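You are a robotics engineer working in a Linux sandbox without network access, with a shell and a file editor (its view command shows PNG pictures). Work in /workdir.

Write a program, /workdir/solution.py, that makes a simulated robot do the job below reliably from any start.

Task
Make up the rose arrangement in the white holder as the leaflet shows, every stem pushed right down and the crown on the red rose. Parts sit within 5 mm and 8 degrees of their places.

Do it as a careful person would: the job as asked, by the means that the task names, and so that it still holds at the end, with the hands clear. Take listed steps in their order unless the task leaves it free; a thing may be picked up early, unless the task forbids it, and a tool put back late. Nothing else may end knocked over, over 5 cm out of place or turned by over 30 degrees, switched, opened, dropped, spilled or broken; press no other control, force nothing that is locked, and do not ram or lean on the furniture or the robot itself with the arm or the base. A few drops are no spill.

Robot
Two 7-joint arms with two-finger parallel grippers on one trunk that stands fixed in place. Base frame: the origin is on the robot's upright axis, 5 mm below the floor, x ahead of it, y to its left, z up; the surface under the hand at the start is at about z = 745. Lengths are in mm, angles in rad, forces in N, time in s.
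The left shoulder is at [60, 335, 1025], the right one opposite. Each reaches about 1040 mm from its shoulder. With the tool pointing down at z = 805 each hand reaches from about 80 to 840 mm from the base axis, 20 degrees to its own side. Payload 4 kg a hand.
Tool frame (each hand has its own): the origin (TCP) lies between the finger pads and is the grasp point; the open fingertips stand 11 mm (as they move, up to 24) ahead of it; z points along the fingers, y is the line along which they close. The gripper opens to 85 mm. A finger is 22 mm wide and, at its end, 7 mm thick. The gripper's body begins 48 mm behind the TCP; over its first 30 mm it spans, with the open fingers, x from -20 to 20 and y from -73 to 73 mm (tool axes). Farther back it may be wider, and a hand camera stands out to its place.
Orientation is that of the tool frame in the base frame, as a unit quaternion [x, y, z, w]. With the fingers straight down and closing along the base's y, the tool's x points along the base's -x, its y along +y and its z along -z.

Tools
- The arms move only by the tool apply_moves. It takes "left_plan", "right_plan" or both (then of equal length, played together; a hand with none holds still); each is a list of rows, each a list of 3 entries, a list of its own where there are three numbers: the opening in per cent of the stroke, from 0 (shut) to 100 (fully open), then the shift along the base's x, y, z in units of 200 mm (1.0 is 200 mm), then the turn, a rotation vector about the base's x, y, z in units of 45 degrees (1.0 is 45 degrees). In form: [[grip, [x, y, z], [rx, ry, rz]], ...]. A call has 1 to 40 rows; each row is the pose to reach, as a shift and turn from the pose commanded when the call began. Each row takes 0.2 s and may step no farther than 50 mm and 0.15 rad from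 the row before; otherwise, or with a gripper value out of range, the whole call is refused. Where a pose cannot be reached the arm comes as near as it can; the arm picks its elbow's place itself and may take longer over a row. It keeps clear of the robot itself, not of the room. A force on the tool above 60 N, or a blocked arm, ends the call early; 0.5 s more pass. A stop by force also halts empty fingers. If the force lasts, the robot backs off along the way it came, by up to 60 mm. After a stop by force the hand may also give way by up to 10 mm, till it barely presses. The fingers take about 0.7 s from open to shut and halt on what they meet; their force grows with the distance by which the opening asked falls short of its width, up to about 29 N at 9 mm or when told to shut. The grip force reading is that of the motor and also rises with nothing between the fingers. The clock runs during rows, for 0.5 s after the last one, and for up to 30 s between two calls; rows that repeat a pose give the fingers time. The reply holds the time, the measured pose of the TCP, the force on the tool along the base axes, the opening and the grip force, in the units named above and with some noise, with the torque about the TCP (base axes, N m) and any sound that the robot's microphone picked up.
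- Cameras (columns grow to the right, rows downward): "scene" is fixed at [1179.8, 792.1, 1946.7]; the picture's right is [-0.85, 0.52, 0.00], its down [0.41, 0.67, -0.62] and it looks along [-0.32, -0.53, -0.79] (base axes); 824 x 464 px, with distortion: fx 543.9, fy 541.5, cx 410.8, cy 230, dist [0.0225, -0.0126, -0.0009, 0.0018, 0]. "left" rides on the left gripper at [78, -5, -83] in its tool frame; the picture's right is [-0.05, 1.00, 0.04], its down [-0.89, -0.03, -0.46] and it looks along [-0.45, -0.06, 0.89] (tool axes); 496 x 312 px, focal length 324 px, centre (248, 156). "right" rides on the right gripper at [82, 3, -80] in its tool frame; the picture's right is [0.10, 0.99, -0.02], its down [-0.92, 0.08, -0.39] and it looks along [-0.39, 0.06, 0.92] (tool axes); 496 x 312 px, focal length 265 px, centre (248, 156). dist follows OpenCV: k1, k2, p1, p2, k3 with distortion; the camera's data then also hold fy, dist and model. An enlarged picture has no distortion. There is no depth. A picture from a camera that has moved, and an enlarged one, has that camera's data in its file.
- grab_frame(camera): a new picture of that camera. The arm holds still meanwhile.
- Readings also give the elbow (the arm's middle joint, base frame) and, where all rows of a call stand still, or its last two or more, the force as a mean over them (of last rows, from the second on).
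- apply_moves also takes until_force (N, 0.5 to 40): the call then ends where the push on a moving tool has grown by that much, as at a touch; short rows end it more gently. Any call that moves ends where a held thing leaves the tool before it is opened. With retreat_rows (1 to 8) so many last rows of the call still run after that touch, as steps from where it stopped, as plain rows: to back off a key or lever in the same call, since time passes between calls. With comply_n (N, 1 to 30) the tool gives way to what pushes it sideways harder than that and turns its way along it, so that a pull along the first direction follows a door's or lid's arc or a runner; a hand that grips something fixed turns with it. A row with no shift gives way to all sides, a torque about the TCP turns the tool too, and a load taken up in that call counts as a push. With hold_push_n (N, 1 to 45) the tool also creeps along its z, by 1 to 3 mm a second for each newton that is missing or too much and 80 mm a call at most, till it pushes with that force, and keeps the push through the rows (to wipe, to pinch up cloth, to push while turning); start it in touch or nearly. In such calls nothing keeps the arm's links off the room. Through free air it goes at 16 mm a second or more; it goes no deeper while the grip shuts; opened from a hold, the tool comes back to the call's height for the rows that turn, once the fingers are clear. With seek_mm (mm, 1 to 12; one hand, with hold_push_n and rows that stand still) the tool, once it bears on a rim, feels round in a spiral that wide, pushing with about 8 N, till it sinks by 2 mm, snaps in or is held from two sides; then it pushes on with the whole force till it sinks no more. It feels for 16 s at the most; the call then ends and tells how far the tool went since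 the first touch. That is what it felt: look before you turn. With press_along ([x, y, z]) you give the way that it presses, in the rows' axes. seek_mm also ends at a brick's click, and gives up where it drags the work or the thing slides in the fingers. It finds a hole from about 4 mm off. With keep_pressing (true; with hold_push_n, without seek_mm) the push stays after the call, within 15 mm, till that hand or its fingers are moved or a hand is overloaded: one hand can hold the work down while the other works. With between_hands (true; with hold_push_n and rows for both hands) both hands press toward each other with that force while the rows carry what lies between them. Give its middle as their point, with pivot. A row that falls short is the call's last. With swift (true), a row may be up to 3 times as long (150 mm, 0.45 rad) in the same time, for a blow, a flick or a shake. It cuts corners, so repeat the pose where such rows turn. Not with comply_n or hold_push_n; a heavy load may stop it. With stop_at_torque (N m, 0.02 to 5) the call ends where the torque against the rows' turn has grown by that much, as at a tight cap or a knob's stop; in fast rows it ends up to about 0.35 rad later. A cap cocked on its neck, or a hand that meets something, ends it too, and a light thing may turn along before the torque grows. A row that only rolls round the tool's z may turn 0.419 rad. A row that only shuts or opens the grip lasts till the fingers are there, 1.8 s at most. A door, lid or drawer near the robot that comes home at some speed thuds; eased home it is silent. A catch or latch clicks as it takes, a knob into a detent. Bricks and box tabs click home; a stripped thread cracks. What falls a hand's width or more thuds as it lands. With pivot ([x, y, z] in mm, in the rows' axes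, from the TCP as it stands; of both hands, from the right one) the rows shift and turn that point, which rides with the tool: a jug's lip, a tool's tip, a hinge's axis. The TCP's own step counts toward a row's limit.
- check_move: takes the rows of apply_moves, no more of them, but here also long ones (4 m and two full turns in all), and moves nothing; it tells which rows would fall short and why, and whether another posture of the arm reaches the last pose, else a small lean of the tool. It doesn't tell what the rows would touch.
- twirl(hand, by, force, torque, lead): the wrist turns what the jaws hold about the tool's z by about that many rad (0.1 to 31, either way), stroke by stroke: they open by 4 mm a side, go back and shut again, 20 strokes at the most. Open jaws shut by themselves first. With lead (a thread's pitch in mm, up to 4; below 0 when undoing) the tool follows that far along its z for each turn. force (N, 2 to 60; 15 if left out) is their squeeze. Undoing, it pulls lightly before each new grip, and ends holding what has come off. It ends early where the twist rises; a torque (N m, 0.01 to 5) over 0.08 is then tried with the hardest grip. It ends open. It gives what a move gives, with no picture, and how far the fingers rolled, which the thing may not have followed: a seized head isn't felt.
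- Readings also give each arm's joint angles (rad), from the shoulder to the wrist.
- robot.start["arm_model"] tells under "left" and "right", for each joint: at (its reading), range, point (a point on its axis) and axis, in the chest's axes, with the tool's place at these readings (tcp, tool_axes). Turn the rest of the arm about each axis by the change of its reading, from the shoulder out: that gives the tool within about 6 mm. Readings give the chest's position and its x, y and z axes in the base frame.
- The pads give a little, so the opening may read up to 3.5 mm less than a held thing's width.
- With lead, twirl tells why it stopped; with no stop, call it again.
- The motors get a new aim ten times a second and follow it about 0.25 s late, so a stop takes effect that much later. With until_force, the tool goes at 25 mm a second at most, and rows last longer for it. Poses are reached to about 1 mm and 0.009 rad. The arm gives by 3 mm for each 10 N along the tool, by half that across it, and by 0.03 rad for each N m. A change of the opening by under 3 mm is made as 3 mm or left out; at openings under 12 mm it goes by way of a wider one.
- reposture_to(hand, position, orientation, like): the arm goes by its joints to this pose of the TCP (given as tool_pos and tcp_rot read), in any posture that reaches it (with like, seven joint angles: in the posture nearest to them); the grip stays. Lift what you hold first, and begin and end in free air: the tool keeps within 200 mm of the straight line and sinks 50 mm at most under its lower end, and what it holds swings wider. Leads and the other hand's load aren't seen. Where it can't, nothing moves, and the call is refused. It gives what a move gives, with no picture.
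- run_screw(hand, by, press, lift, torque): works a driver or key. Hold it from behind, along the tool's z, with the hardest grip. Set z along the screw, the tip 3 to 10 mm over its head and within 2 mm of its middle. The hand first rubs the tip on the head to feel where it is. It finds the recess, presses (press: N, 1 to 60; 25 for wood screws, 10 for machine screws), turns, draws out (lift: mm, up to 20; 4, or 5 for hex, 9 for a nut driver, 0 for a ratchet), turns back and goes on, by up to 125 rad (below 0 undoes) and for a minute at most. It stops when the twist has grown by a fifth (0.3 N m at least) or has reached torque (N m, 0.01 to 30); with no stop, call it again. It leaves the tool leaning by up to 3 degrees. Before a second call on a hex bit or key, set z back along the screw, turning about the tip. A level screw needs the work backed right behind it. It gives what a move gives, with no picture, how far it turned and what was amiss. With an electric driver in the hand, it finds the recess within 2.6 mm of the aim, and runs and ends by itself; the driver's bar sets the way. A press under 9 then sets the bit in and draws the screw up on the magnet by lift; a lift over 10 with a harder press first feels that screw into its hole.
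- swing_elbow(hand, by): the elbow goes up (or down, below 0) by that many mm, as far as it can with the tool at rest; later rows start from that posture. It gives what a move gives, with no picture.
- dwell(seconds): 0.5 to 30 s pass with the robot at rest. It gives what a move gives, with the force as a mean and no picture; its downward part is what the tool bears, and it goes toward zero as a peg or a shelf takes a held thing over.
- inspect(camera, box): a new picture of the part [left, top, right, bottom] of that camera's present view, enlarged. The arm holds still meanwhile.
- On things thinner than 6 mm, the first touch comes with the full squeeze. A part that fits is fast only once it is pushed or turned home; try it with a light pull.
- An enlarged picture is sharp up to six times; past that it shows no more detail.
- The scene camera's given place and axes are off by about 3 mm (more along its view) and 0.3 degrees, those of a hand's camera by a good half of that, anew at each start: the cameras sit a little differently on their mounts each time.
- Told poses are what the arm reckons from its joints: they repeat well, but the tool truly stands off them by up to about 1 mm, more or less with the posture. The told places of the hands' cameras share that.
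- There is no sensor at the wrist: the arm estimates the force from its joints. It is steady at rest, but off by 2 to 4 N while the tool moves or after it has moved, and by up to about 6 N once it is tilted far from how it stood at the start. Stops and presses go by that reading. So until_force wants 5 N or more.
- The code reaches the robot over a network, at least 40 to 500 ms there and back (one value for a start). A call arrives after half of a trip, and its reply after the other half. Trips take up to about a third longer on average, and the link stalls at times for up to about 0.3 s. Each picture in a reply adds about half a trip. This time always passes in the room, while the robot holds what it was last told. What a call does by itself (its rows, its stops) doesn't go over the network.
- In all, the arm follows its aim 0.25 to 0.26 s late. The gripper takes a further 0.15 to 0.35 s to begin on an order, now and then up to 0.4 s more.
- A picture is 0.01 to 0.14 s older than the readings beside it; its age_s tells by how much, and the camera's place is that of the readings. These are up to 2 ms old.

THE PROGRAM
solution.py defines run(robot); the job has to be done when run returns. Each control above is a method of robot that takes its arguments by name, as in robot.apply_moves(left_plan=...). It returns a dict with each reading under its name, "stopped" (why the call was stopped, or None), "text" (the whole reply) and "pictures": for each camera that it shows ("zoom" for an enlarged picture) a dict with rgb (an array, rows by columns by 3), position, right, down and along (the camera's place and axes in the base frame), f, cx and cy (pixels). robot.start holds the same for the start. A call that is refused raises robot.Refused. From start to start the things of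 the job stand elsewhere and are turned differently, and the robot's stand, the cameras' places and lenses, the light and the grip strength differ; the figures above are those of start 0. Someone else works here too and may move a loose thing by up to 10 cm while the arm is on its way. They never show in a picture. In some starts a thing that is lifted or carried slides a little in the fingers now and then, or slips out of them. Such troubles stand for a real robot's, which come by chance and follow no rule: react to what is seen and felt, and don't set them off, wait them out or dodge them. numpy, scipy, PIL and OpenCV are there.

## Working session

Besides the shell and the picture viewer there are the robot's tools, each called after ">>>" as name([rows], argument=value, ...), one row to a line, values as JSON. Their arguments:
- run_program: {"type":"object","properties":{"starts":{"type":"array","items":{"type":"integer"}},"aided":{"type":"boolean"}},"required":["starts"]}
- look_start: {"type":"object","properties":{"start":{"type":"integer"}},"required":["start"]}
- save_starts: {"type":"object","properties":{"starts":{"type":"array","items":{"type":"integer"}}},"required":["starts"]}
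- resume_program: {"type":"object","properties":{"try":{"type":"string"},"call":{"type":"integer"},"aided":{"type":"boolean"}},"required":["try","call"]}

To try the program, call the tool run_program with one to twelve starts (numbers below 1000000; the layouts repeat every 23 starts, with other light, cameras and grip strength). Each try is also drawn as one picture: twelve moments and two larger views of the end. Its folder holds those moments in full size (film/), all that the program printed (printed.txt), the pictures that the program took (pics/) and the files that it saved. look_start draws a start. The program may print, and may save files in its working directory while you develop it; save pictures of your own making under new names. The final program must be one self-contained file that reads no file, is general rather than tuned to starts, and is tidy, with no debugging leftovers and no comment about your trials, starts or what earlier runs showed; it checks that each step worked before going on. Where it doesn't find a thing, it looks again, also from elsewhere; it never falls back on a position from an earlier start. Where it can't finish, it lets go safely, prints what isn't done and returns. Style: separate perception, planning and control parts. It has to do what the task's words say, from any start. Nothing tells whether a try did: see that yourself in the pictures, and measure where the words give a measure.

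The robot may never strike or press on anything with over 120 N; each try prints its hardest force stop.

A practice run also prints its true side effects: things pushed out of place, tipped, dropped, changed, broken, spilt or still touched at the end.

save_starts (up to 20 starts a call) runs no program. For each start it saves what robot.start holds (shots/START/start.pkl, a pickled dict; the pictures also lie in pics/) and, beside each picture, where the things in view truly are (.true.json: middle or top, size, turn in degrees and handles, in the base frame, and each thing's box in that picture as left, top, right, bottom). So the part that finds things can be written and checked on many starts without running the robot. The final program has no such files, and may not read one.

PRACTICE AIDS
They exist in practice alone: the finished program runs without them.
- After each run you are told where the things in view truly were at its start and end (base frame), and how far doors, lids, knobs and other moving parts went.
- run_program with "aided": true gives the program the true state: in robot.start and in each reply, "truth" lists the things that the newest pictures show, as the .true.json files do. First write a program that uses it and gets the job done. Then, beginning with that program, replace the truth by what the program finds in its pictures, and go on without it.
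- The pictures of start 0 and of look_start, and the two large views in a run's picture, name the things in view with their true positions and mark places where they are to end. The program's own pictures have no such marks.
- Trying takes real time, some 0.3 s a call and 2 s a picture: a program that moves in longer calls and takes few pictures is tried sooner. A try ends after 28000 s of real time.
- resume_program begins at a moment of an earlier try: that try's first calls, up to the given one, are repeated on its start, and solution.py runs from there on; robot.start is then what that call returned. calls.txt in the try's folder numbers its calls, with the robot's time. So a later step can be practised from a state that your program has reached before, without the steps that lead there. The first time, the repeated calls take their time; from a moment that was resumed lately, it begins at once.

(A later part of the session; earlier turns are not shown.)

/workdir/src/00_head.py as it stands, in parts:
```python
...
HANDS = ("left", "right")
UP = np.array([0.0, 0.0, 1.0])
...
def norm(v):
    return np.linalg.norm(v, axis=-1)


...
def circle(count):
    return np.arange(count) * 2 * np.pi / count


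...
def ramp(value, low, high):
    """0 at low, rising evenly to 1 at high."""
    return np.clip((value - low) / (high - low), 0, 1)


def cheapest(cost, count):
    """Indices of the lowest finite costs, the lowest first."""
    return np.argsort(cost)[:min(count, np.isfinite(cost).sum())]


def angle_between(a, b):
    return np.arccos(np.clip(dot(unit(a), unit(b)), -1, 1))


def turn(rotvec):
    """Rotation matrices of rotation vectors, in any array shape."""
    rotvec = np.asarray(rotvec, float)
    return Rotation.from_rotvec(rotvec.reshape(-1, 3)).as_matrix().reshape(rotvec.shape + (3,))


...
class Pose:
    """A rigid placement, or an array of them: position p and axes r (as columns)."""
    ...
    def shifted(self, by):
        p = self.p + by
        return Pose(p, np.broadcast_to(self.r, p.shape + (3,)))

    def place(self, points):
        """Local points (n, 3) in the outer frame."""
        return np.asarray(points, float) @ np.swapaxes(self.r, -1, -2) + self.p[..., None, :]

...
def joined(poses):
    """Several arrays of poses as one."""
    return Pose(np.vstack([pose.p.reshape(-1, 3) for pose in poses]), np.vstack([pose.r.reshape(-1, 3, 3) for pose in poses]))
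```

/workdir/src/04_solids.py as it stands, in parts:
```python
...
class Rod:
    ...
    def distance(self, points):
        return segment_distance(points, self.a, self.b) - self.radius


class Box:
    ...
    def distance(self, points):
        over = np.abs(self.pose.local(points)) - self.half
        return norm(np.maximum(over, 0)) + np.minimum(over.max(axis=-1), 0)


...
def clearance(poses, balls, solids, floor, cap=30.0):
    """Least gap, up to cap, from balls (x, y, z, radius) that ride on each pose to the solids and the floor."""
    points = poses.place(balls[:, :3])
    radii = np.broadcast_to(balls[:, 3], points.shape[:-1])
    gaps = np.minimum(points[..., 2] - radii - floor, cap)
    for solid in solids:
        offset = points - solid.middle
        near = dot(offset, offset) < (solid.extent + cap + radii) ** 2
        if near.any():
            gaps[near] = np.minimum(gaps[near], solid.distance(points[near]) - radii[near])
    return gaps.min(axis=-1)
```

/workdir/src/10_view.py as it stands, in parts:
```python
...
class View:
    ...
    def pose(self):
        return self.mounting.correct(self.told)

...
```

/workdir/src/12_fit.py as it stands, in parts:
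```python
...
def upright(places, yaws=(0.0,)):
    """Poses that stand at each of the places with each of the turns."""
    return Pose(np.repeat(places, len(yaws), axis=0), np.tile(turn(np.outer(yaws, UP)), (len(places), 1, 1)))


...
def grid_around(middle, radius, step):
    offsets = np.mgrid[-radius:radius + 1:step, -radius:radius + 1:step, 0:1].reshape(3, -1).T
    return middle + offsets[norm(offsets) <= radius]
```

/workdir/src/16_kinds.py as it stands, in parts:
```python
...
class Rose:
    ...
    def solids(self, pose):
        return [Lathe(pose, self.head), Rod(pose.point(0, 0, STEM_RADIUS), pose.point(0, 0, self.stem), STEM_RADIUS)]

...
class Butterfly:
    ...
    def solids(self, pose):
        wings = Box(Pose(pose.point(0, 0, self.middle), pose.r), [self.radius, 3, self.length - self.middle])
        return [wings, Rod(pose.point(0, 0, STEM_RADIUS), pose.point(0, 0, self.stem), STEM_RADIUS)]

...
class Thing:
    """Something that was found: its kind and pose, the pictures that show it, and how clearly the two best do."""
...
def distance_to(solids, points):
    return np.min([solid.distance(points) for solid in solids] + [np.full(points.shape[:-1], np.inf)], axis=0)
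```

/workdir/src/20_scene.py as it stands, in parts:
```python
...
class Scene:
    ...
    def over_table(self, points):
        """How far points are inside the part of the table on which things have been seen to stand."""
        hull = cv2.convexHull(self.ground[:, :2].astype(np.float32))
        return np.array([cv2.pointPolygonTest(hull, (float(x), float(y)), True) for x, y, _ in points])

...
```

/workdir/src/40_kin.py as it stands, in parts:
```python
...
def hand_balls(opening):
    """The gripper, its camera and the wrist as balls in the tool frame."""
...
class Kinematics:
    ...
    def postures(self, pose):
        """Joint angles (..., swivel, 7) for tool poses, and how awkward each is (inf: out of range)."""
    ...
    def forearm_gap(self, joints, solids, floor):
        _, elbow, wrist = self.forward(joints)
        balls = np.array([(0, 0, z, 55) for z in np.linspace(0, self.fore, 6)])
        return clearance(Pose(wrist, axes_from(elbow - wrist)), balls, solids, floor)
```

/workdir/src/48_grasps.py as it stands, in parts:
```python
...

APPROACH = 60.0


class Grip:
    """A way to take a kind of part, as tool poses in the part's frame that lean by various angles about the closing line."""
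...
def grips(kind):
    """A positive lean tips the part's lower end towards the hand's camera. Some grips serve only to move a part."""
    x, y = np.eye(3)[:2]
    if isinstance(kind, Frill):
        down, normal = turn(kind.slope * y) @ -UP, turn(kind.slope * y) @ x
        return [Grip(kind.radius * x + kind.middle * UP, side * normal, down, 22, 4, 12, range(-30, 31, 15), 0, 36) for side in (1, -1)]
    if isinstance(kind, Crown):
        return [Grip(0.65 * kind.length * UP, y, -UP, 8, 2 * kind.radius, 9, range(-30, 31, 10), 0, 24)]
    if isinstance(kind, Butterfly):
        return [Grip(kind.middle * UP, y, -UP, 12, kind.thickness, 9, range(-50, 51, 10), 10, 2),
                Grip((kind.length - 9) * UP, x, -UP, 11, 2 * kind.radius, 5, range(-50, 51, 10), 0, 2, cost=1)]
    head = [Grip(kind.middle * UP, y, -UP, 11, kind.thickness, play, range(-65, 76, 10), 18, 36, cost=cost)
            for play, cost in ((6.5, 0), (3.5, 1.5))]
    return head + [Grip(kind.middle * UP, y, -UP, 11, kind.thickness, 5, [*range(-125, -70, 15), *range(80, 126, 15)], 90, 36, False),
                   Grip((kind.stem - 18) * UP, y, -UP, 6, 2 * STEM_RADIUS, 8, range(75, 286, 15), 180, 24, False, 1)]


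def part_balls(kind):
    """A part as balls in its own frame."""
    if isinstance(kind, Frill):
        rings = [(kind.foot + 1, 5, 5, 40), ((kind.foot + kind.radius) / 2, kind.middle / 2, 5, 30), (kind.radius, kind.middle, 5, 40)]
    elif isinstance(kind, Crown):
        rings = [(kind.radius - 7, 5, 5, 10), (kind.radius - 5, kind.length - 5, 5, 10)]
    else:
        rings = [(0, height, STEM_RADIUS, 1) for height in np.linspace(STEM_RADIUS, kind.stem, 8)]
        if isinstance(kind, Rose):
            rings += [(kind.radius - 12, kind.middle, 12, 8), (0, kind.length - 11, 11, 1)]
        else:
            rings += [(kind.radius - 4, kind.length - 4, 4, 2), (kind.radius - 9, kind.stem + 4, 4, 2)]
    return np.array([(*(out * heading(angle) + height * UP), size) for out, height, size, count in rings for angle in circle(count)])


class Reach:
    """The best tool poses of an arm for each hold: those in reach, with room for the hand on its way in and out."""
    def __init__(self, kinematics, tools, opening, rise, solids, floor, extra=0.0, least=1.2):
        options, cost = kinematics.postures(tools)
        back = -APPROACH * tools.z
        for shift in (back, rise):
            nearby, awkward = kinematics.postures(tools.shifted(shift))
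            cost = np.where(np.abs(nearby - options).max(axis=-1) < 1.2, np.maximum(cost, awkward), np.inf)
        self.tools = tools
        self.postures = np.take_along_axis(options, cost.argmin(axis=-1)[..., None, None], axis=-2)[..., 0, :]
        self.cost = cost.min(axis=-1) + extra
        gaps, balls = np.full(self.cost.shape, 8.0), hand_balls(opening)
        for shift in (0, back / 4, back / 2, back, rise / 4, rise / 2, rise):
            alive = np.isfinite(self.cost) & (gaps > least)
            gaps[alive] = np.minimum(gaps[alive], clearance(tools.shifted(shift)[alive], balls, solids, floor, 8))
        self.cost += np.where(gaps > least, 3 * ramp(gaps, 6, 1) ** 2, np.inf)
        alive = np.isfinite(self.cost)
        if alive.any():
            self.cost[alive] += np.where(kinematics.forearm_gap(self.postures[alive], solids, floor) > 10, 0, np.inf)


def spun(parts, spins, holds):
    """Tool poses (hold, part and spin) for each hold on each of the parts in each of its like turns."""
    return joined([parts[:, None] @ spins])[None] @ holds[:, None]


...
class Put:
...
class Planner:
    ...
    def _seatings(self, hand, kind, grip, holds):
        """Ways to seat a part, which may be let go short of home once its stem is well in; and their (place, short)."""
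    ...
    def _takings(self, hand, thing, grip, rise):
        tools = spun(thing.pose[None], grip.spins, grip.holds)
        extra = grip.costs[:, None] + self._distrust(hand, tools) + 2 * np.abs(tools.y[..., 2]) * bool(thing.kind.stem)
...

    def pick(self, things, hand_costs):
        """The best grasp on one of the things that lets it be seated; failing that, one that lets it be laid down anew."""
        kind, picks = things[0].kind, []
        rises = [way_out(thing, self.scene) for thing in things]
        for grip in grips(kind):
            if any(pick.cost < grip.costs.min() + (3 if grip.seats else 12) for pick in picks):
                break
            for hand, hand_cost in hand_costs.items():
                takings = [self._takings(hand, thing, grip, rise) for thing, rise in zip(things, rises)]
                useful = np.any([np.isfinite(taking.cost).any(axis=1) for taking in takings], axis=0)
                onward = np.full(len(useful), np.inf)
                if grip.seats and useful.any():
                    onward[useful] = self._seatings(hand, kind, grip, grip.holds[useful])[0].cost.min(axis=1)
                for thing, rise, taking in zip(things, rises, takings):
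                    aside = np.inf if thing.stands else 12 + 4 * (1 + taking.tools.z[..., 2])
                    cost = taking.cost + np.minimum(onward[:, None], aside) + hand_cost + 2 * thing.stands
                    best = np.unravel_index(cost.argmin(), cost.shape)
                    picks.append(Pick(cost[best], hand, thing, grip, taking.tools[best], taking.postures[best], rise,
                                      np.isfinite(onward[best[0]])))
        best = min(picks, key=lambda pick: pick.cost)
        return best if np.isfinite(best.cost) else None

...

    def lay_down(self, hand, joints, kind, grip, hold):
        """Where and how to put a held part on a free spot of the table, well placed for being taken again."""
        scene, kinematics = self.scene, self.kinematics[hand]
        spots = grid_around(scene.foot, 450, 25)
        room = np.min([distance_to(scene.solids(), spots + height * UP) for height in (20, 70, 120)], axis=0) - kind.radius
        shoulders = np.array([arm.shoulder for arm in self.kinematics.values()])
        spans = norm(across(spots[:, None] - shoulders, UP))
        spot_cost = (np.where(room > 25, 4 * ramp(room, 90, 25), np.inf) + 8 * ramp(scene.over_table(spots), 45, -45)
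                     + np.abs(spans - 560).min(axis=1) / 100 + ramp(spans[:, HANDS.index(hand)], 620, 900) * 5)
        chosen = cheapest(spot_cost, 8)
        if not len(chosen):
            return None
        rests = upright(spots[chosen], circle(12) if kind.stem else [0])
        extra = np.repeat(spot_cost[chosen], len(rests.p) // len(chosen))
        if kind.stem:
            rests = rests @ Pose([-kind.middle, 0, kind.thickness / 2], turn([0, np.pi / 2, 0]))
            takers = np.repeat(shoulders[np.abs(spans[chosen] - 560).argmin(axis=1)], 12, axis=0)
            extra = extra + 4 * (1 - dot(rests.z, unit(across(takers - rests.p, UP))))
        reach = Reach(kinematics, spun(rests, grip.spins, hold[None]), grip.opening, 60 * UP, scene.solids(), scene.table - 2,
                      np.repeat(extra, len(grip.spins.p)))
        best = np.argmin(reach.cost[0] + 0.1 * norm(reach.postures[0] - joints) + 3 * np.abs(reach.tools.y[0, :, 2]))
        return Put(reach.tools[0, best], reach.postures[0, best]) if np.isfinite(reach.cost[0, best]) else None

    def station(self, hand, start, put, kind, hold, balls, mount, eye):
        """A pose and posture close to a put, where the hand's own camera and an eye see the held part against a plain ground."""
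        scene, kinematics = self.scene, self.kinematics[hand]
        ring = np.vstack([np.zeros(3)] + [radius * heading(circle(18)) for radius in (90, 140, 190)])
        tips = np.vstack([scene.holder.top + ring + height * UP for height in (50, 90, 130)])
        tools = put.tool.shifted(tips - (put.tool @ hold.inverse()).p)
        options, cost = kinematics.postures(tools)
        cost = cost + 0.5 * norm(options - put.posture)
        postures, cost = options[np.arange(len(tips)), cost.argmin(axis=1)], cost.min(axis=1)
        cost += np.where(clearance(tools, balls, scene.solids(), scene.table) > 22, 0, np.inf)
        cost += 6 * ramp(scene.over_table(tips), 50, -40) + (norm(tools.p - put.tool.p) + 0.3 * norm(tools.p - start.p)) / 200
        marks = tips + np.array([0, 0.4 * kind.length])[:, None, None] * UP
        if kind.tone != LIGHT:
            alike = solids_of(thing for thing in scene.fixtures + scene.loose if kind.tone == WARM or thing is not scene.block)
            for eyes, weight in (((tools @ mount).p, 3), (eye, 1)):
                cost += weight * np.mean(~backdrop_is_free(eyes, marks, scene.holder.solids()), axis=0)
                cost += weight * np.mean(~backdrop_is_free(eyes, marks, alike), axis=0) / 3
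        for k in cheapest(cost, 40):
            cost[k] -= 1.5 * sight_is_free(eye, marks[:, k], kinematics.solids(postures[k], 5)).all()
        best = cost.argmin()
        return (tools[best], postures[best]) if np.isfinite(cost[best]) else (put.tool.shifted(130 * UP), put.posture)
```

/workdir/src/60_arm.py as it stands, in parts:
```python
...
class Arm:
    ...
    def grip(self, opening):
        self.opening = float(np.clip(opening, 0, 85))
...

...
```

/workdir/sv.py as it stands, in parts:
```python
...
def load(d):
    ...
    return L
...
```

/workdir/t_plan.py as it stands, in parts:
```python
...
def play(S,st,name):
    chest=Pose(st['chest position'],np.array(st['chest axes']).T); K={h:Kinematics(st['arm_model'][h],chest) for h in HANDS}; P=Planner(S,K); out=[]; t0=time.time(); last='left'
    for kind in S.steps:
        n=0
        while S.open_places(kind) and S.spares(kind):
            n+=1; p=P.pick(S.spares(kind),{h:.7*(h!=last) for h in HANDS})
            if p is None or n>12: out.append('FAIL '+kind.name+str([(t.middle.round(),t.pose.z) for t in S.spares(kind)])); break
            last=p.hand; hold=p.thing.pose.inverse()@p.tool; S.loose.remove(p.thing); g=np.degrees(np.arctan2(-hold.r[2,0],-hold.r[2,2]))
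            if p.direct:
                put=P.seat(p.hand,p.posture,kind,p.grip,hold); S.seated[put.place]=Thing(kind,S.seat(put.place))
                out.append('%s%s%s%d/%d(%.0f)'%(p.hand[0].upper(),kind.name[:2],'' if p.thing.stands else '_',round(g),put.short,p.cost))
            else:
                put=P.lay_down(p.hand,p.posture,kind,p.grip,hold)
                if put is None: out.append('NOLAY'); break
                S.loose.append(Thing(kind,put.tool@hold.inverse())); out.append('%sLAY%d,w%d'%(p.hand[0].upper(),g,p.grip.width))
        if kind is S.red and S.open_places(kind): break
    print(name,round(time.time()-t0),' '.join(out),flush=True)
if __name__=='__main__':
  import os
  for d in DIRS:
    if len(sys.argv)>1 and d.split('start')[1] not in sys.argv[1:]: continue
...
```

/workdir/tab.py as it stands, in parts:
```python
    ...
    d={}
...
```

View /workdir/viz/a.png

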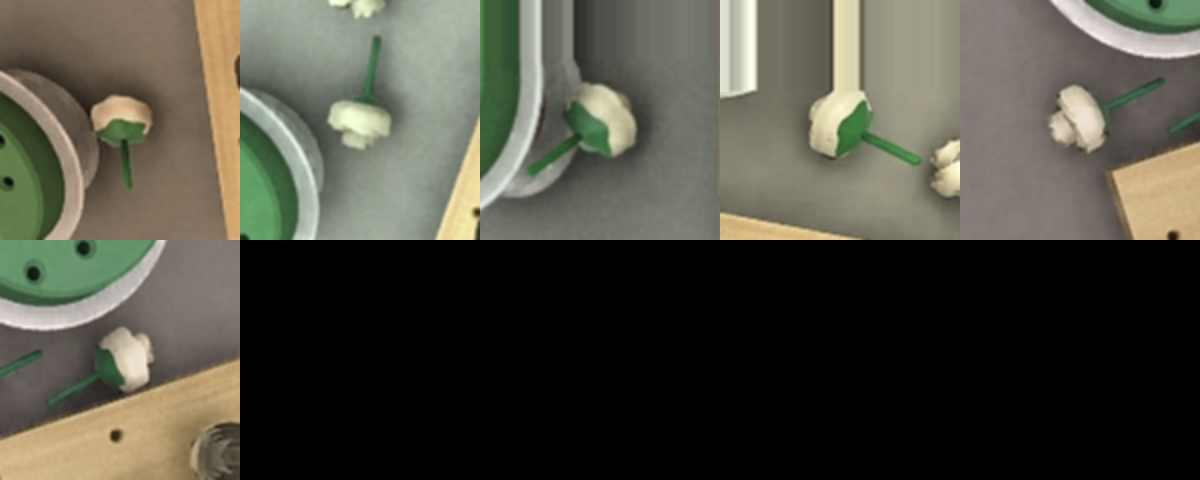

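```bash
cd /workdir && python3 - <<'EOF'
s=open('src/48_grasps.py').read()
i=s.index('    head = [Grip'); j=s.index('\n\ndef part_balls')
s=s[:i]+'''    head = partial(Grip, kind.middle * UP, y, -UP, 11, kind.thickness)
    return [head(6.5, range(-65, 76, 10), 18, 36), head(3.5, range(-65, 76, 10), 18, 36, cost=1.5),
            head(5, [*range(-125, -70, 15), *range(80, 126, 15)], 90, 36, False)] + [
        Grip(height * UP, y, -UP, 6, 2 * STEM_RADIUS, play, range(75, 286, 15), 120, 36, False, cost)
        for height, play, cost in ((kind.stem - 18, 8, 1), (kind.stem - 15, 3.5, 3), (12, 3.5, 4))]
'''+s[j:]
s=s.replace("+ hand_cost + 2 * thing.stands","+ hand_cost").replace('''        best = min(picks, key=lambda pick: pick.cost)
''','''        best = min(picks, key=lambda pick: pick.cost + 6 * pick.thing.stands)
''')
s=s.replace('''            if any(pick.cost < grip.costs.min() + (3 if grip.seats else 12) for pick in picks):''','''            if any(pick.cost < grip.costs.min() + (1.5 if grip.seats else DETOUR) for pick in picks):''').replace("else 12 + 4 * (1 + taking.tools.z[..., 2])","else DETOUR + 3 * (1 + taking.tools.z[..., 2])")
s=s.replace("APPROACH = 60.0\n","APPROACH = 60.0  # how far a hand comes in along its fingers\nDETOUR = 12.0  # the cost of laying a part down to take it again\n")
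i=s.index('    def lay_down'); j=s.index('    def station')
s=s[:i]+'''    def _rests(self, kind):
        """Poses in which a part can be left on free spots of the table, with their costs."""
        scene = self.scene
        spots = grid_around(scene.foot, 450, 45)
        room = np.min([distance_to(scene.solids(), spots + height * UP) for height in (20, 70, 120)], axis=0) - kind.radius
        cost = np.where(room > 25, 3 * ramp(room, 80, 25), np.inf) + np.maximum(0, 35 - scene.over_table(spots)) / 8
        chosen = cheapest(np.where(cost < 10, cost, np.inf), 24)
        rests = upright(spots[chosen], circle(12) if kind.stem else [0])
        cost = np.repeat(cost[chosen], 12 if kind.stem else 1)
        if kind.stem:
            raised = np.radians([0, 15, 30, 47])
            axes = turn(np.outer(np.pi / 2 + raised, [0, 1, 0]))
            rests = joined([rests[:, None] @ Pose(kind.thickness / 2 * UP - kind.middle * axes[..., 2], axes)])
            cost = (cost[:, None] + 6 * raised).ravel()
        return rests, np.where(clearance(rests, part_balls(kind), scene.solids(), -np.inf) > 12, cost, np.inf)

    def lay_down(self, hand, joints, kind, grip, hold):
        """Where and how to put a held part on the table so that it can be taken again and seated."""
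        rests, extra = self._rests(kind)
        tools = spun(rests, grip.spins, hold[None])
        extra = np.repeat(extra, len(grip.spins.p)) + 3 * np.abs(tools.y[0, :, 2])
        usable = np.flatnonzero(np.isfinite(extra) & (tools.z[0, :, 2] < -0.3) & (np.abs(tools.y[0, :, 2]) < 0.45))
        if not len(usable):
            return None
        reach = Reach(self.kinematics[hand], tools[0, usable], grip.opening, 60 * UP, self.scene.solids(), self.scene.table - 2, extra[usable])
        cost, rest_of = reach.cost + 0.1 * norm(reach.postures - joints), usable // len(grip.spins.p)
        order = cheapest(cost, len(cost))
        again = grips(kind)[0]
        onward = {taker: self._seatings(taker, kind, again, again.holds)[0].cost.min(axis=1, keepdims=True) for taker in HANDS}
        best, lowest = None, np.inf
        for k in order[np.sort(np.unique(rest_of[order], return_index=True)[1])][:90]:
            if cost[k] + 1 > lowest:
                break
            thing = Thing(kind, rests[rest_of[k]])
            total = cost[k] + min(DETOUR, *((self._takings(taker, thing, again, 60 * UP).cost + onward[taker]).min() for taker in HANDS))
            if total < lowest:
                best, lowest = Put(reach.tools[k], reach.postures[k]), total
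        return best

'''+s[j:]
# skip IK for tools that point upward
s=s.replace('''        options, cost = kinematics.postures(tools)
        back = -APPROACH * tools.z
        for shift in (back, rise):
            nearby, awkward = kinematics.postures(tools.shifted(shift))
            cost = np.where(np.abs(nearby - options).max(axis=-1) < 1.2, np.maximum(cost, awkward), np.inf)
        self.tools = tools
        self.postures = np.take_along_axis(options, cost.argmin(axis=-1)[..., None, None], axis=-2)[..., 0, :]
        self.cost = cost.min(axis=-1) + extra
        gaps, balls = np.full(self.cost.shape, 8.0), hand_balls(opening)
        for shift in (0, back / 4, back / 2, back, rise / 4, rise / 2, rise):
            alive = np.isfinite(self.cost) & (gaps > least)
            gaps[alive] = np.minimum(gaps[alive], clearance(tools.shifted(shift)[alive], balls, solids, floor, 8))
        self.cost += np.where(gaps > least, 3 * ramp(gaps, 6, 1) ** 2, np.inf)
        alive = np.isfinite(self.cost)
        if alive.any():
            self.cost[alive] += np.where(kinematics.forearm_gap(self.postures[alive], solids, floor) > 10, 0, np.inf)
''','''        self.tools, self.postures = tools, np.zeros(tools.p.shape[:-1] + (7,))
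        self.cost = np.where(tools.z[..., 2] < -0.1, extra, np.inf)
        alive = np.isfinite(self.cost)
        if alive.any():
            options, cost = kinematics.postures(tools[alive])
            for shift in (-APPROACH * tools.z[alive], rise):
                nearby, awkward = kinematics.postures(tools[alive].shifted(shift))
                cost = np.where(np.abs(nearby - options).max(axis=-1) < 1.2, np.maximum(cost, awkward), np.inf)
            self.postures[alive] = options[np.arange(len(cost)), cost.argmin(axis=1)]
            self.cost[alive] += cost.min(axis=1)
        gaps, balls, back = np.full(self.cost.shape, 6.0), hand_balls(opening), -APPROACH * tools.z
        for shift in (0, back / 4, back / 2, back, rise / 4, rise / 2, rise):
            alive = np.isfinite(self.cost) & (gaps > least)
            gaps[alive] = np.minimum(gaps[alive], clearance(tools.shifted(shift)[alive], balls, solids, floor, 6))
        self.cost += np.where(gaps > least, 3 * ramp(gaps, 6, 1) ** 2, np.inf)
        alive = np.isfinite(self.cost)
        if alive.any():
            self.cost[alive] += np.where(kinematics.forearm_gap(self.postures[alive], solids, floor) > 10, 0, np.inf)
''')
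open('src/48_grasps.py','w').write(s)
s=open('src/04_solids.py').read()
i=s.index('    points = poses.place(balls')
s=s[:i]+'''    points = poses.place(balls[:, :3])
    radii, squares = np.broadcast_to(balls[:, 3], points.shape[:-1]), np.einsum("...k,...k", points, points)
    gaps = np.minimum(points[..., 2] - radii - floor, cap)
    for solid in solids:
        near = squares - 2 * (points @ solid.middle) < (solid.extent + cap + balls[:, 3]) ** 2 - solid.middle @ solid.middle
        if near.any():
            gaps[near] = np.minimum(gaps[near], solid.distance(points[near]) - radii[near])
    return gaps.min(axis=-1)
'''
open('src/04_solids.py','w').write(s)
s=open('t_plan.py').read()
i=s.index("if __name__")
s=s[:i]+'''if __name__=='__main__':
  for n in sys.argv[1:]: play(*pickle.load(open(f'scenes/{n}.pkl','rb')),n)
'''
s=s.replace("out.append('%sLAY%d,w%d'%(p.hand[0].upper(),g,p.grip.width))","out.append('%sLAY%d,w%d,t%d(%.0f)'%(p.hand[0].upper(),g,p.grip.opening,np.degrees(angle_between(S.loose[-1].pose.z,UP)),p.cost))")
open('t_plan.py','w').write(s)
EOF
python3 t_plan.py 0 7 8 9 12 > /tmp/a.txt 2>&1 & python3 t_plan.py 10 14 16 17 18 21; wait; cat /tmp/a.txt
```

```text
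10 11 Lfr_0/0(0) Lcr_-55/0(2) Rcr_65/24(4) Lcr15/0(1) Lcr15/0(0) Lcr15/0(0) Lcr15/0(0) LLAY95,w56,t89(12) Lre_35/0(0) Lbu10/0(0) Lbu10/0(0) Lbu10/0(0) Lcr_-10/0(1)
14 9 Lfr_0/0(0) Lcr15/0(0) Lcr15/0(0) Lcr15/0(0) LLAY150,w21,t105(14) Lcr_45/12(2) Lre15/0(0) Lbu10/0(0) Lbu10/0(0) Lbu10/0(0) Lcr_10/0(0)
16 9 Lfr_0/0(0) Lcr_35/0(1) Rcr_45/12(4) Rcr_65/24(4) Lcr15/0(1) Lcr15/0(0) Lcr15/0(0) Lre15/0(0) Lbu20/0(1) Lbu-10/0(1) Lbu-10/0(1) Lcr_0/0(0)
17 7 Lfr_0/0(0) Lcr_25/0(0) Lcr_25/0(0) Lcr_25/0(1) Rcr_25/24(5) Lcr15/0(1) Lcr15/0(0) Lre_25/0(1) Rbu40/0(2) Rbu-40/0(2) Lbu-30/0(3) Lcr_20/0(1)
18 10 Lfr_0/0(0) Rcr_35/0(1) Rcr_-55/0(2) Rcr15/0(0) Rcr15/0(0) Rcr15/0(0) RLAY119,w21,t89(13) Lcr_25/0(1) Rre_45/0(2) Rbu10/0(0) Rbu10/0(1) Rbu-20/0(2) Rcr_-10/0(0)
21 5 Lfr_0/0(0) Lcr_25/0(0) Rcr_25/0(2) Rcr15/0(0) Rcr15/0(0) Rcr25/0(0) FAIL cream rose[(array([ 649., -181.,  760.]), array([ 0.62, -0.78, -0.03]))] Rre25/0(0) Rbu10/0(0) Rbu20/0(1) Rbu40/0(2) Rcr_-20/0(1)
0 8 Lfr_0/0(0) Rcr_35/0(2) Rcr_55/12(3) Rcr15/0(0) Rcr25/0(0) Rcr25/0(1) RLAY164,w21,t119(15) Rcr_55/24(5) Rre25/0(0) Rbu20/0(0) Rbu20/0(0) Rbu-30/0(2) Lcr_-10/0(1)
7 9 Lfr_0/0(0) Rcr_-55/0(3) Rcr_65/24(5) Rcr15/0(0) Rcr25/0(0) Rcr25/0(0) RLAY75,w12,t89(18) Rcr_25/0(1) Rre_45/0(1) Rbu30/0(1) Rbu30/0(1) Rbu-50/0(2) Lcr_-10/0(1)
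8 13 Lfr_0/0(0) Lcr_65/24(4) Lcr15/0(0) Lcr15/0(0) Lcr15/0(0) RLAY95,w56,t89(13) Lcr_25/0(1) RLAY135,w21,t90(18) Lcr_25/0(1) Lre15/0(0) Lbu10/0(0) Lbu10/0(0) Lbu10/0(0) Lcr_0/0(0)
9 8 Lfr_0/0(0) Lcr_35/0(1) Rcr_65/24(5) Rcr15/0(0) Rcr25/0(0) Rcr25/0(1) RLAY95,w55,t89(12) Lcr_25/0(2) Lre15/0(0) Rbu30/0(1) Rbu40/0(1) Rbu-10/0(1) Lcr_-10/0(1)
12 10 Lfr_0/0(0) Lcr_35/0(2) Lcr_35/0(2) Lcr_55/12(3) Lcr15/0(0) Lcr15/0(0) LLAY105,w21,t89(15) Lcr_25/0(0) Lre_-55/0(3) Lbu10/0(0) Lbu10/0(0) Lbu10/0(0) Lcr_0/0(0)
```

```bash
cd /workdir && ls -la . src exp && wc -l src/*.py && cat src/00_head.py src/04_solids.py src/10_view.py
```

```text
.:
total 116
drwxr-xr-x 10 agent agent  4096 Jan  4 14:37 .
drwxr-xr-x 22 root  root   4096 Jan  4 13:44 ..
-rw-r--r--  1 agent agent   564 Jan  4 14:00 dev.py
drwxr-xr-x  2 agent agent  4096 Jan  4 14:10 exp
-rw-r--r--  1 agent agent  2730 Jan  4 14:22 lib.py
-rw-r--r--  1 agent agent   548 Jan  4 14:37 mkscenes.py
-rw-r--r--  1 agent agent   747 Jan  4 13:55 mont.py
drwxr-xr-x  2 agent agent  4096 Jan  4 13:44 pics
-rwxr-xr-x  1 agent agent   381 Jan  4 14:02 pics.sh
drwxr-xr-x 22 agent agent  4096 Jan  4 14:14 runs
drwxr-xr-x  2 agent agent  4096 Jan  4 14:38 scenes
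drwxr-xr-x 28 agent agent  4096 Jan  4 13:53 shots
-rw-r--r--  1 agent agent 25781 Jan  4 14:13 solution.py
drwxr-xr-x  2 agent agent  4096 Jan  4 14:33 src
drwxr-xr-x  3 agent agent  4096 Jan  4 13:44 start0
-rw-r--r--  1 agent agent   767 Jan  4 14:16 sv.py
-rw-r--r--  1 agent agent  1044 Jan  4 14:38 t.py
-rw-r--r--  1 agent agent   523 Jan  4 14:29 t_find.py
-rw-r--r--  1 agent agent  1190 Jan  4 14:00 t_kin.py
-rw-r--r--  1 agent agent  2315 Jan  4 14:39 t_plan.py
-rw-r--r--  1 agent agent   851 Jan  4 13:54 tab.py
drwxr-xr-x  2 agent agent  4096 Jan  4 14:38 viz

exp:
total 40
drwxr-xr-x  2 agent agent 4096 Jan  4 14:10 .
drwxr-xr-x 10 agent agent 4096 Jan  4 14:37 ..
-rw-r--r--  1 agent agent 3293 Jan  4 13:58 base.py
-rw-r--r--  1 agent agent 1790 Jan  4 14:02 base2.py
-rw-r--r--  1 agent agent 1029 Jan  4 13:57 e1.py
-rw-r--r--  1 agent agent 2339 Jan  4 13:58 e2.py
-rw-r--r--  1 agent agent 3192 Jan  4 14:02 e3.py
-rw-r--r--  1 agent agent 1768 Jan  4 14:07 e4.py
-rw-r--r--  1 agent agent 2025 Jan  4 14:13 e5.py
-rw-r--r--  1 agent agent  515 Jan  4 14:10 rec.py

src:
total 112
drwxr-xr-x  2 agent agent  4096 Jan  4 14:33 .
drwxr-xr-x 10 agent agent  4096 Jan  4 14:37 ..
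-rw-r--r--  1 agent agent  3551 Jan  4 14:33 00_head.py
-rw-r--r--  1 agent agent  2372 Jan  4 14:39 04_solids.py
-rw-r--r--  1 agent agent  4560 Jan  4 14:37 10_view.py
-rw-r--r--  1 agent agent  3050 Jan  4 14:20 12_fit.py
-rw-r--r--  1 agent agent  5664 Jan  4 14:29 14_holder.py
-rw-r--r--  1 agent agent 11081 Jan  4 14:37 16_kinds.py
-rw-r--r--  1 agent agent 10244 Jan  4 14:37 18_find.py
-rw-r--r--  1 agent agent  5816 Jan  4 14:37 20_scene.py
-rw-r--r--  1 agent agent  6198 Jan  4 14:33 40_kin.py
-rw-r--r--  1 agent agent  2207 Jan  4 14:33 44_route.py
-rw-r--r--  1 agent agent  2948 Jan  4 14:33 46_viewpoints.py
-rw-r--r--  1 agent agent 13370 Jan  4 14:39 48_grasps.py
-rw-r--r--  1 agent agent  5224 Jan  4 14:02 60_arm.py
-rw-r--r--  1 agent agent  1583 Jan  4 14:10 62_cameras.py
  124 src/00_head.py
   55 src/04_solids.py
   98 src/10_view.py
   63 src/12_fit.py
  105 src/14_holder.py
  213 src/16_kinds.py
  192 src/18_find.py
  109 src/20_scene.py
  111 src/40_kin.py
   41 src/44_route.py
   51 src/46_viewpoints.py
  228 src/48_grasps.py
  104 src/60_arm.py
   30 src/62_cameras.py
 1524 total
import copy
from dataclasses import dataclass
from functools import cached_property, partial

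import cv2
import numpy as np
from scipy import ndimage
from scipy.optimize import least_squares, minimize
from scipy.spatial.transform import Rotation

HANDS = ("left", "right")
UP = np.array([0.0, 0.0, 1.0])
USUAL_TABLE = 745.0


def unit(v):
    v = np.asarray(v, float)
    return v / np.maximum(np.linalg.norm(v, axis=-1, keepdims=True), 1e-12)


def norm(v):
    return np.linalg.norm(v, axis=-1)


def dot(a, b):
    return np.sum(a * b, axis=-1)


def across(v, axis):
    """The part of v that is square to a unit axis."""
    return v - dot(v, axis)[..., None] * axis


def heading(angle):
    """Level unit vector(s) at an angle from the base's x."""
    angle = np.asarray(angle, float)
    return np.stack([np.cos(angle), np.sin(angle), np.zeros_like(angle)], axis=-1)


def circle(count):
    return np.arange(count) * 2 * np.pi / count


def bearing(v):
    return np.arctan2(v[..., 1], v[..., 0])


def wrap(angle, period=2 * np.pi):
    return (angle + period / 2) % period - period / 2


def ramp(value, low, high):
    """0 at low, rising evenly to 1 at high."""
    return np.clip((value - low) / (high - low), 0, 1)


def cheapest(cost, count):
    """Indices of the lowest finite costs, the lowest first."""
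    return np.argsort(cost)[:min(count, np.isfinite(cost).sum())]


def angle_between(a, b):
    return np.arccos(np.clip(dot(unit(a), unit(b)), -1, 1))


def turn(rotvec):
    """Rotation matrices of rotation vectors, in any array shape."""
    rotvec = np.asarray(rotvec, float)
    return Rotation.from_rotvec(rotvec.reshape(-1, 3)).as_matrix().reshape(rotvec.shape + (3,))


def turn_between(start, end):
    """Rotation vector, in base axes, that takes one orientation to another."""
    return Rotation.from_matrix(end @ np.swapaxes(start, -1, -2)).as_rotvec()


def axes_from(z, x=None):
    """Right-handed axes (as columns) with this z, and an x as near as can be to the given one."""
    z = unit(z)
    if x is None:
        x = np.eye(3)[np.argmin(np.abs(z), axis=-1)]
    x = unit(across(np.asarray(x, float), z))
    z = np.broadcast_to(z, x.shape)
    return np.stack([x, np.cross(z, x), z], axis=-1)


class Pose:
    """A rigid placement, or an array of them: position p and axes r (as columns)."""

    def __init__(self, p, r):
        self.p, self.r = np.asarray(p, float), np.asarray(r, float)

    def __matmul__(self, other):
        return Pose(self.p + (self.r @ other.p[..., None])[..., 0], self.r @ other.r)

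    def __getitem__(self, index):
        return Pose(self.p[index], self.r[index])

    def inverse(self):
        back = np.swapaxes(self.r, -1, -2)
        return Pose(-(back @ self.p[..., None])[..., 0], back)

    def shifted(self, by):
        p = self.p + by
        return Pose(p, np.broadcast_to(self.r, p.shape + (3,)))

    def place(self, points):
        """Local points (n, 3) in the outer frame."""
        return np.asarray(points, float) @ np.swapaxes(self.r, -1, -2) + self.p[..., None, :]

    def point(self, *xyz):
        return self.p + self.r @ np.array(xyz, float)

    def local(self, points):
        return (points - self.p) @ self.r

    x = property(lambda self: self.r[..., 0])
    y = property(lambda self: self.r[..., 1])
    z = property(lambda self: self.r[..., 2])


def joined(poses):
    """Several arrays of poses as one."""
    return Pose(np.vstack([pose.p.reshape(-1, 3) for pose in poses]), np.vstack([pose.r.reshape(-1, 3, 3) for pose in poses]))


def segment_distance(points, a, b):
    along = np.clip(dot(points - a, b - a) / max(dot(b - a, b - a), 1e-9), 0, 1)
    return norm(points - a - along[..., None] * (b - a))


class Rod:
    def __init__(self, a, b, radius):
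        self.a, self.b, self.radius = a, b, radius
        self.middle, self.extent = (a + b) / 2, norm(b - a) / 2 + radius

    def distance(self, points):
        return segment_distance(points, self.a, self.b) - self.radius


class Box:
    def __init__(self, pose, half):
        self.pose, self.half = pose, np.asarray(half, float)
        self.middle, self.extent = pose.p, norm(self.half)

    def distance(self, points):
        over = np.abs(self.pose.local(points)) - self.half
        return norm(np.maximum(over, 0)) + np.minimum(over.max(axis=-1), 0)


class Lathe:
    """A solid of revolution whose section is a convex polygon of (radius, height), anticlockwise."""

    def __init__(self, pose, section):
        self.pose, self.section = pose, np.asarray(section, float)
        height = (self.section[:, 1].min() + self.section[:, 1].max()) / 2
        self.middle, self.extent = pose.point(0, 0, height), norm(self.section - [0, height]).max()

    def distance(self, points):
        local = self.pose.local(points)
        flat = np.stack([np.hypot(local[..., 0], local[..., 1]), local[..., 2]], axis=-1)
        nearest, inside = np.inf, True
        for a, b in zip(self.section, np.roll(self.section, -1, axis=0)):
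            if a[0] or b[0]:
                nearest = np.minimum(nearest, segment_distance(flat, a, b))
                inside = inside & ((flat - a) @ [a[1] - b[1], b[0] - a[0]] > 0)
        return np.where(inside, -nearest, nearest)


def clearance(poses, balls, solids, floor, cap=30.0):
    """Least gap, up to cap, from balls (x, y, z, radius) that ride on each pose to the solids and the floor."""
    points = poses.place(balls[:, :3])
    radii, squares = np.broadcast_to(balls[:, 3], points.shape[:-1]), np.einsum("...k,...k", points, points)
    gaps = np.minimum(points[..., 2] - radii - floor, cap)
    for solid in solids:
        near = squares - 2 * (points @ solid.middle) < (solid.extent + cap + balls[:, 3]) ** 2 - solid.middle @ solid.middle
        if near.any():
            gaps[near] = np.minimum(gaps[near], solid.distance(points[near]) - radii[near])
    return gaps.min(axis=-1)


# ---------------------------------------------------------------- Perception: pictures

LIGHT, GREEN, WARM, RED = range(4)


class Mounting:
    """How a camera truly sits against what the robot tells: on its bracket, and with the arm that carries it."""

    def __init__(self):
        self.slip, self.drift = Pose(np.zeros(3), np.eye(3)), np.zeros(3)

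    def correct(self, told):
        return told.shifted(self.drift) @ self.slip


class View:
    """A picture without distortion, and where its camera stood."""

    def __init__(self, picture, mounting):
        self.rgb, self.f = np.ascontiguousarray(picture["rgb"], np.uint8), picture["f"]
        self.centre = np.array([picture["cx"], picture["cy"]]) - 0.5
        if "dist" in picture:
            lens = np.array([[self.f, 0, self.centre[0]], [0, picture["fy"], self.centre[1]], [0, 0, 1]])
            plain = np.array([[self.f, 0, self.centre[0]], [0, self.f, self.centre[1]], [0, 0, 1]])
            self.rgb = cv2.undistort(self.rgb, lens, np.asarray(picture["dist"], float), None, plain)
        axes = np.column_stack([picture["right"], picture["down"], picture["along"]])
        self.told = Pose(picture["position"], Rotation.from_matrix(axes).as_matrix())
        self.size = np.array(self.rgb.shape[1::-1])
        self.mounting = mounting

    @property
    def pose(self):
        return self.mounting.correct(self.told)

    def project(self, points, pose=None):
        """Pixels of points, and how many pixels a millimetre makes there."""
        local = (pose or self.pose).local(points)
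        scale = self.f / np.maximum(local[..., 2], 1e-3)
        return local[..., :2] * scale[..., None] + self.centre, scale

    def rays(self, pixels):
        flat = (np.asarray(pixels, float) - self.centre) / self.f
        return unit(np.concatenate([flat, np.ones(flat.shape[:-1] + (1,))], axis=-1)) @ self.pose.r.T

    def at_height(self, pixels, z):
        rays, eye = self.rays(pixels), self.pose.p
        return eye + rays * ((z - eye[2]) / np.minimum(rays[..., 2], -1e-3))[..., None]

    def shows(self, points, margin=0):
        pixels = self.project(points)[0]
        return np.all((pixels >= margin) & (pixels <= self.size - 1 - margin), axis=-1)

    def sample(self, points, layer=None):
        """The tones, or another layer of the picture, at points (n, ..., 3); NaN outside the picture."""
        layer = self.tones if layer is None else layer
        pixels = np.clip(self.project(points)[0], -9, 9999).astype(np.float32).reshape(len(points), -1, 2)
        values = cv2.remap(layer, pixels, None, cv2.INTER_LINEAR, borderValue=(np.nan,) * 4)
        return values.reshape(points.shape[:-1] + layer.shape[2:])

    @cached_property
    def tones(self):
        """Log brightness and how green, warm (wood, gold) and red each pixel is, with the colour cast taken out."""
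        logs = np.log(cv2.GaussianBlur(self.rgb.astype(np.float32), (0, 0), 0.7) + 12)
        light, reddish, yellowish = logs[..., 1], logs[..., 0] - logs[..., 1], logs[..., 1] - logs[..., 2]
        for limit in (0.3, 0.12):
            grey = (np.hypot(reddish, yellowish) < limit) & (light > 4) & (self.rgb.max(axis=2) < 248)
            if grey.mean() > 0.02:
                reddish, yellowish = reddish - np.median(reddish[grey]), yellowish - np.median(yellowish[grey])
        red = np.maximum(reddish - np.maximum(yellowish, 0) - 0.1, 0)
        green = np.maximum(-reddish - np.maximum(-yellowish, 0), 0)
        warm = np.maximum(reddish + yellowish, 0) * ramp(red, 0.3, 0.1)
        return np.dstack([light, green, warm, red]).astype(np.float32)

    def copy(self):
        twin = copy.copy(self)
        twin.tones = self.tones.copy()
        return twin

    def erase(self, tone, points, radius):
        """Takes a tone out round points that have been accounted for."""
        mask = np.zeros(self.tones.shape[:2], np.uint8)
        for pixel, scale in zip(*self.project(points[self.shows(points, -20)])):
            cv2.circle(mask, (round(pixel[0]), round(pixel[1])), int(radius * scale) + 1, 1, -1)
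        self.tones[mask > 0, tone] = 0


def blobs(mask):
    """The pixels (column, row) of each connected part of a mask."""
    labels = ndimage.label(mask, np.ones((3, 3)))[0]
    for number, box in enumerate(ndimage.find_objects(labels), 1):
        yield (np.argwhere(labels[box] == number) + [box[0].start, box[1].start])[:, ::-1]


def disc(diameter):
    size = max(3, int(diameter) | 1)
    return cv2.getStructuringElement(cv2.MORPH_ELLIPSE, (size, size))
```

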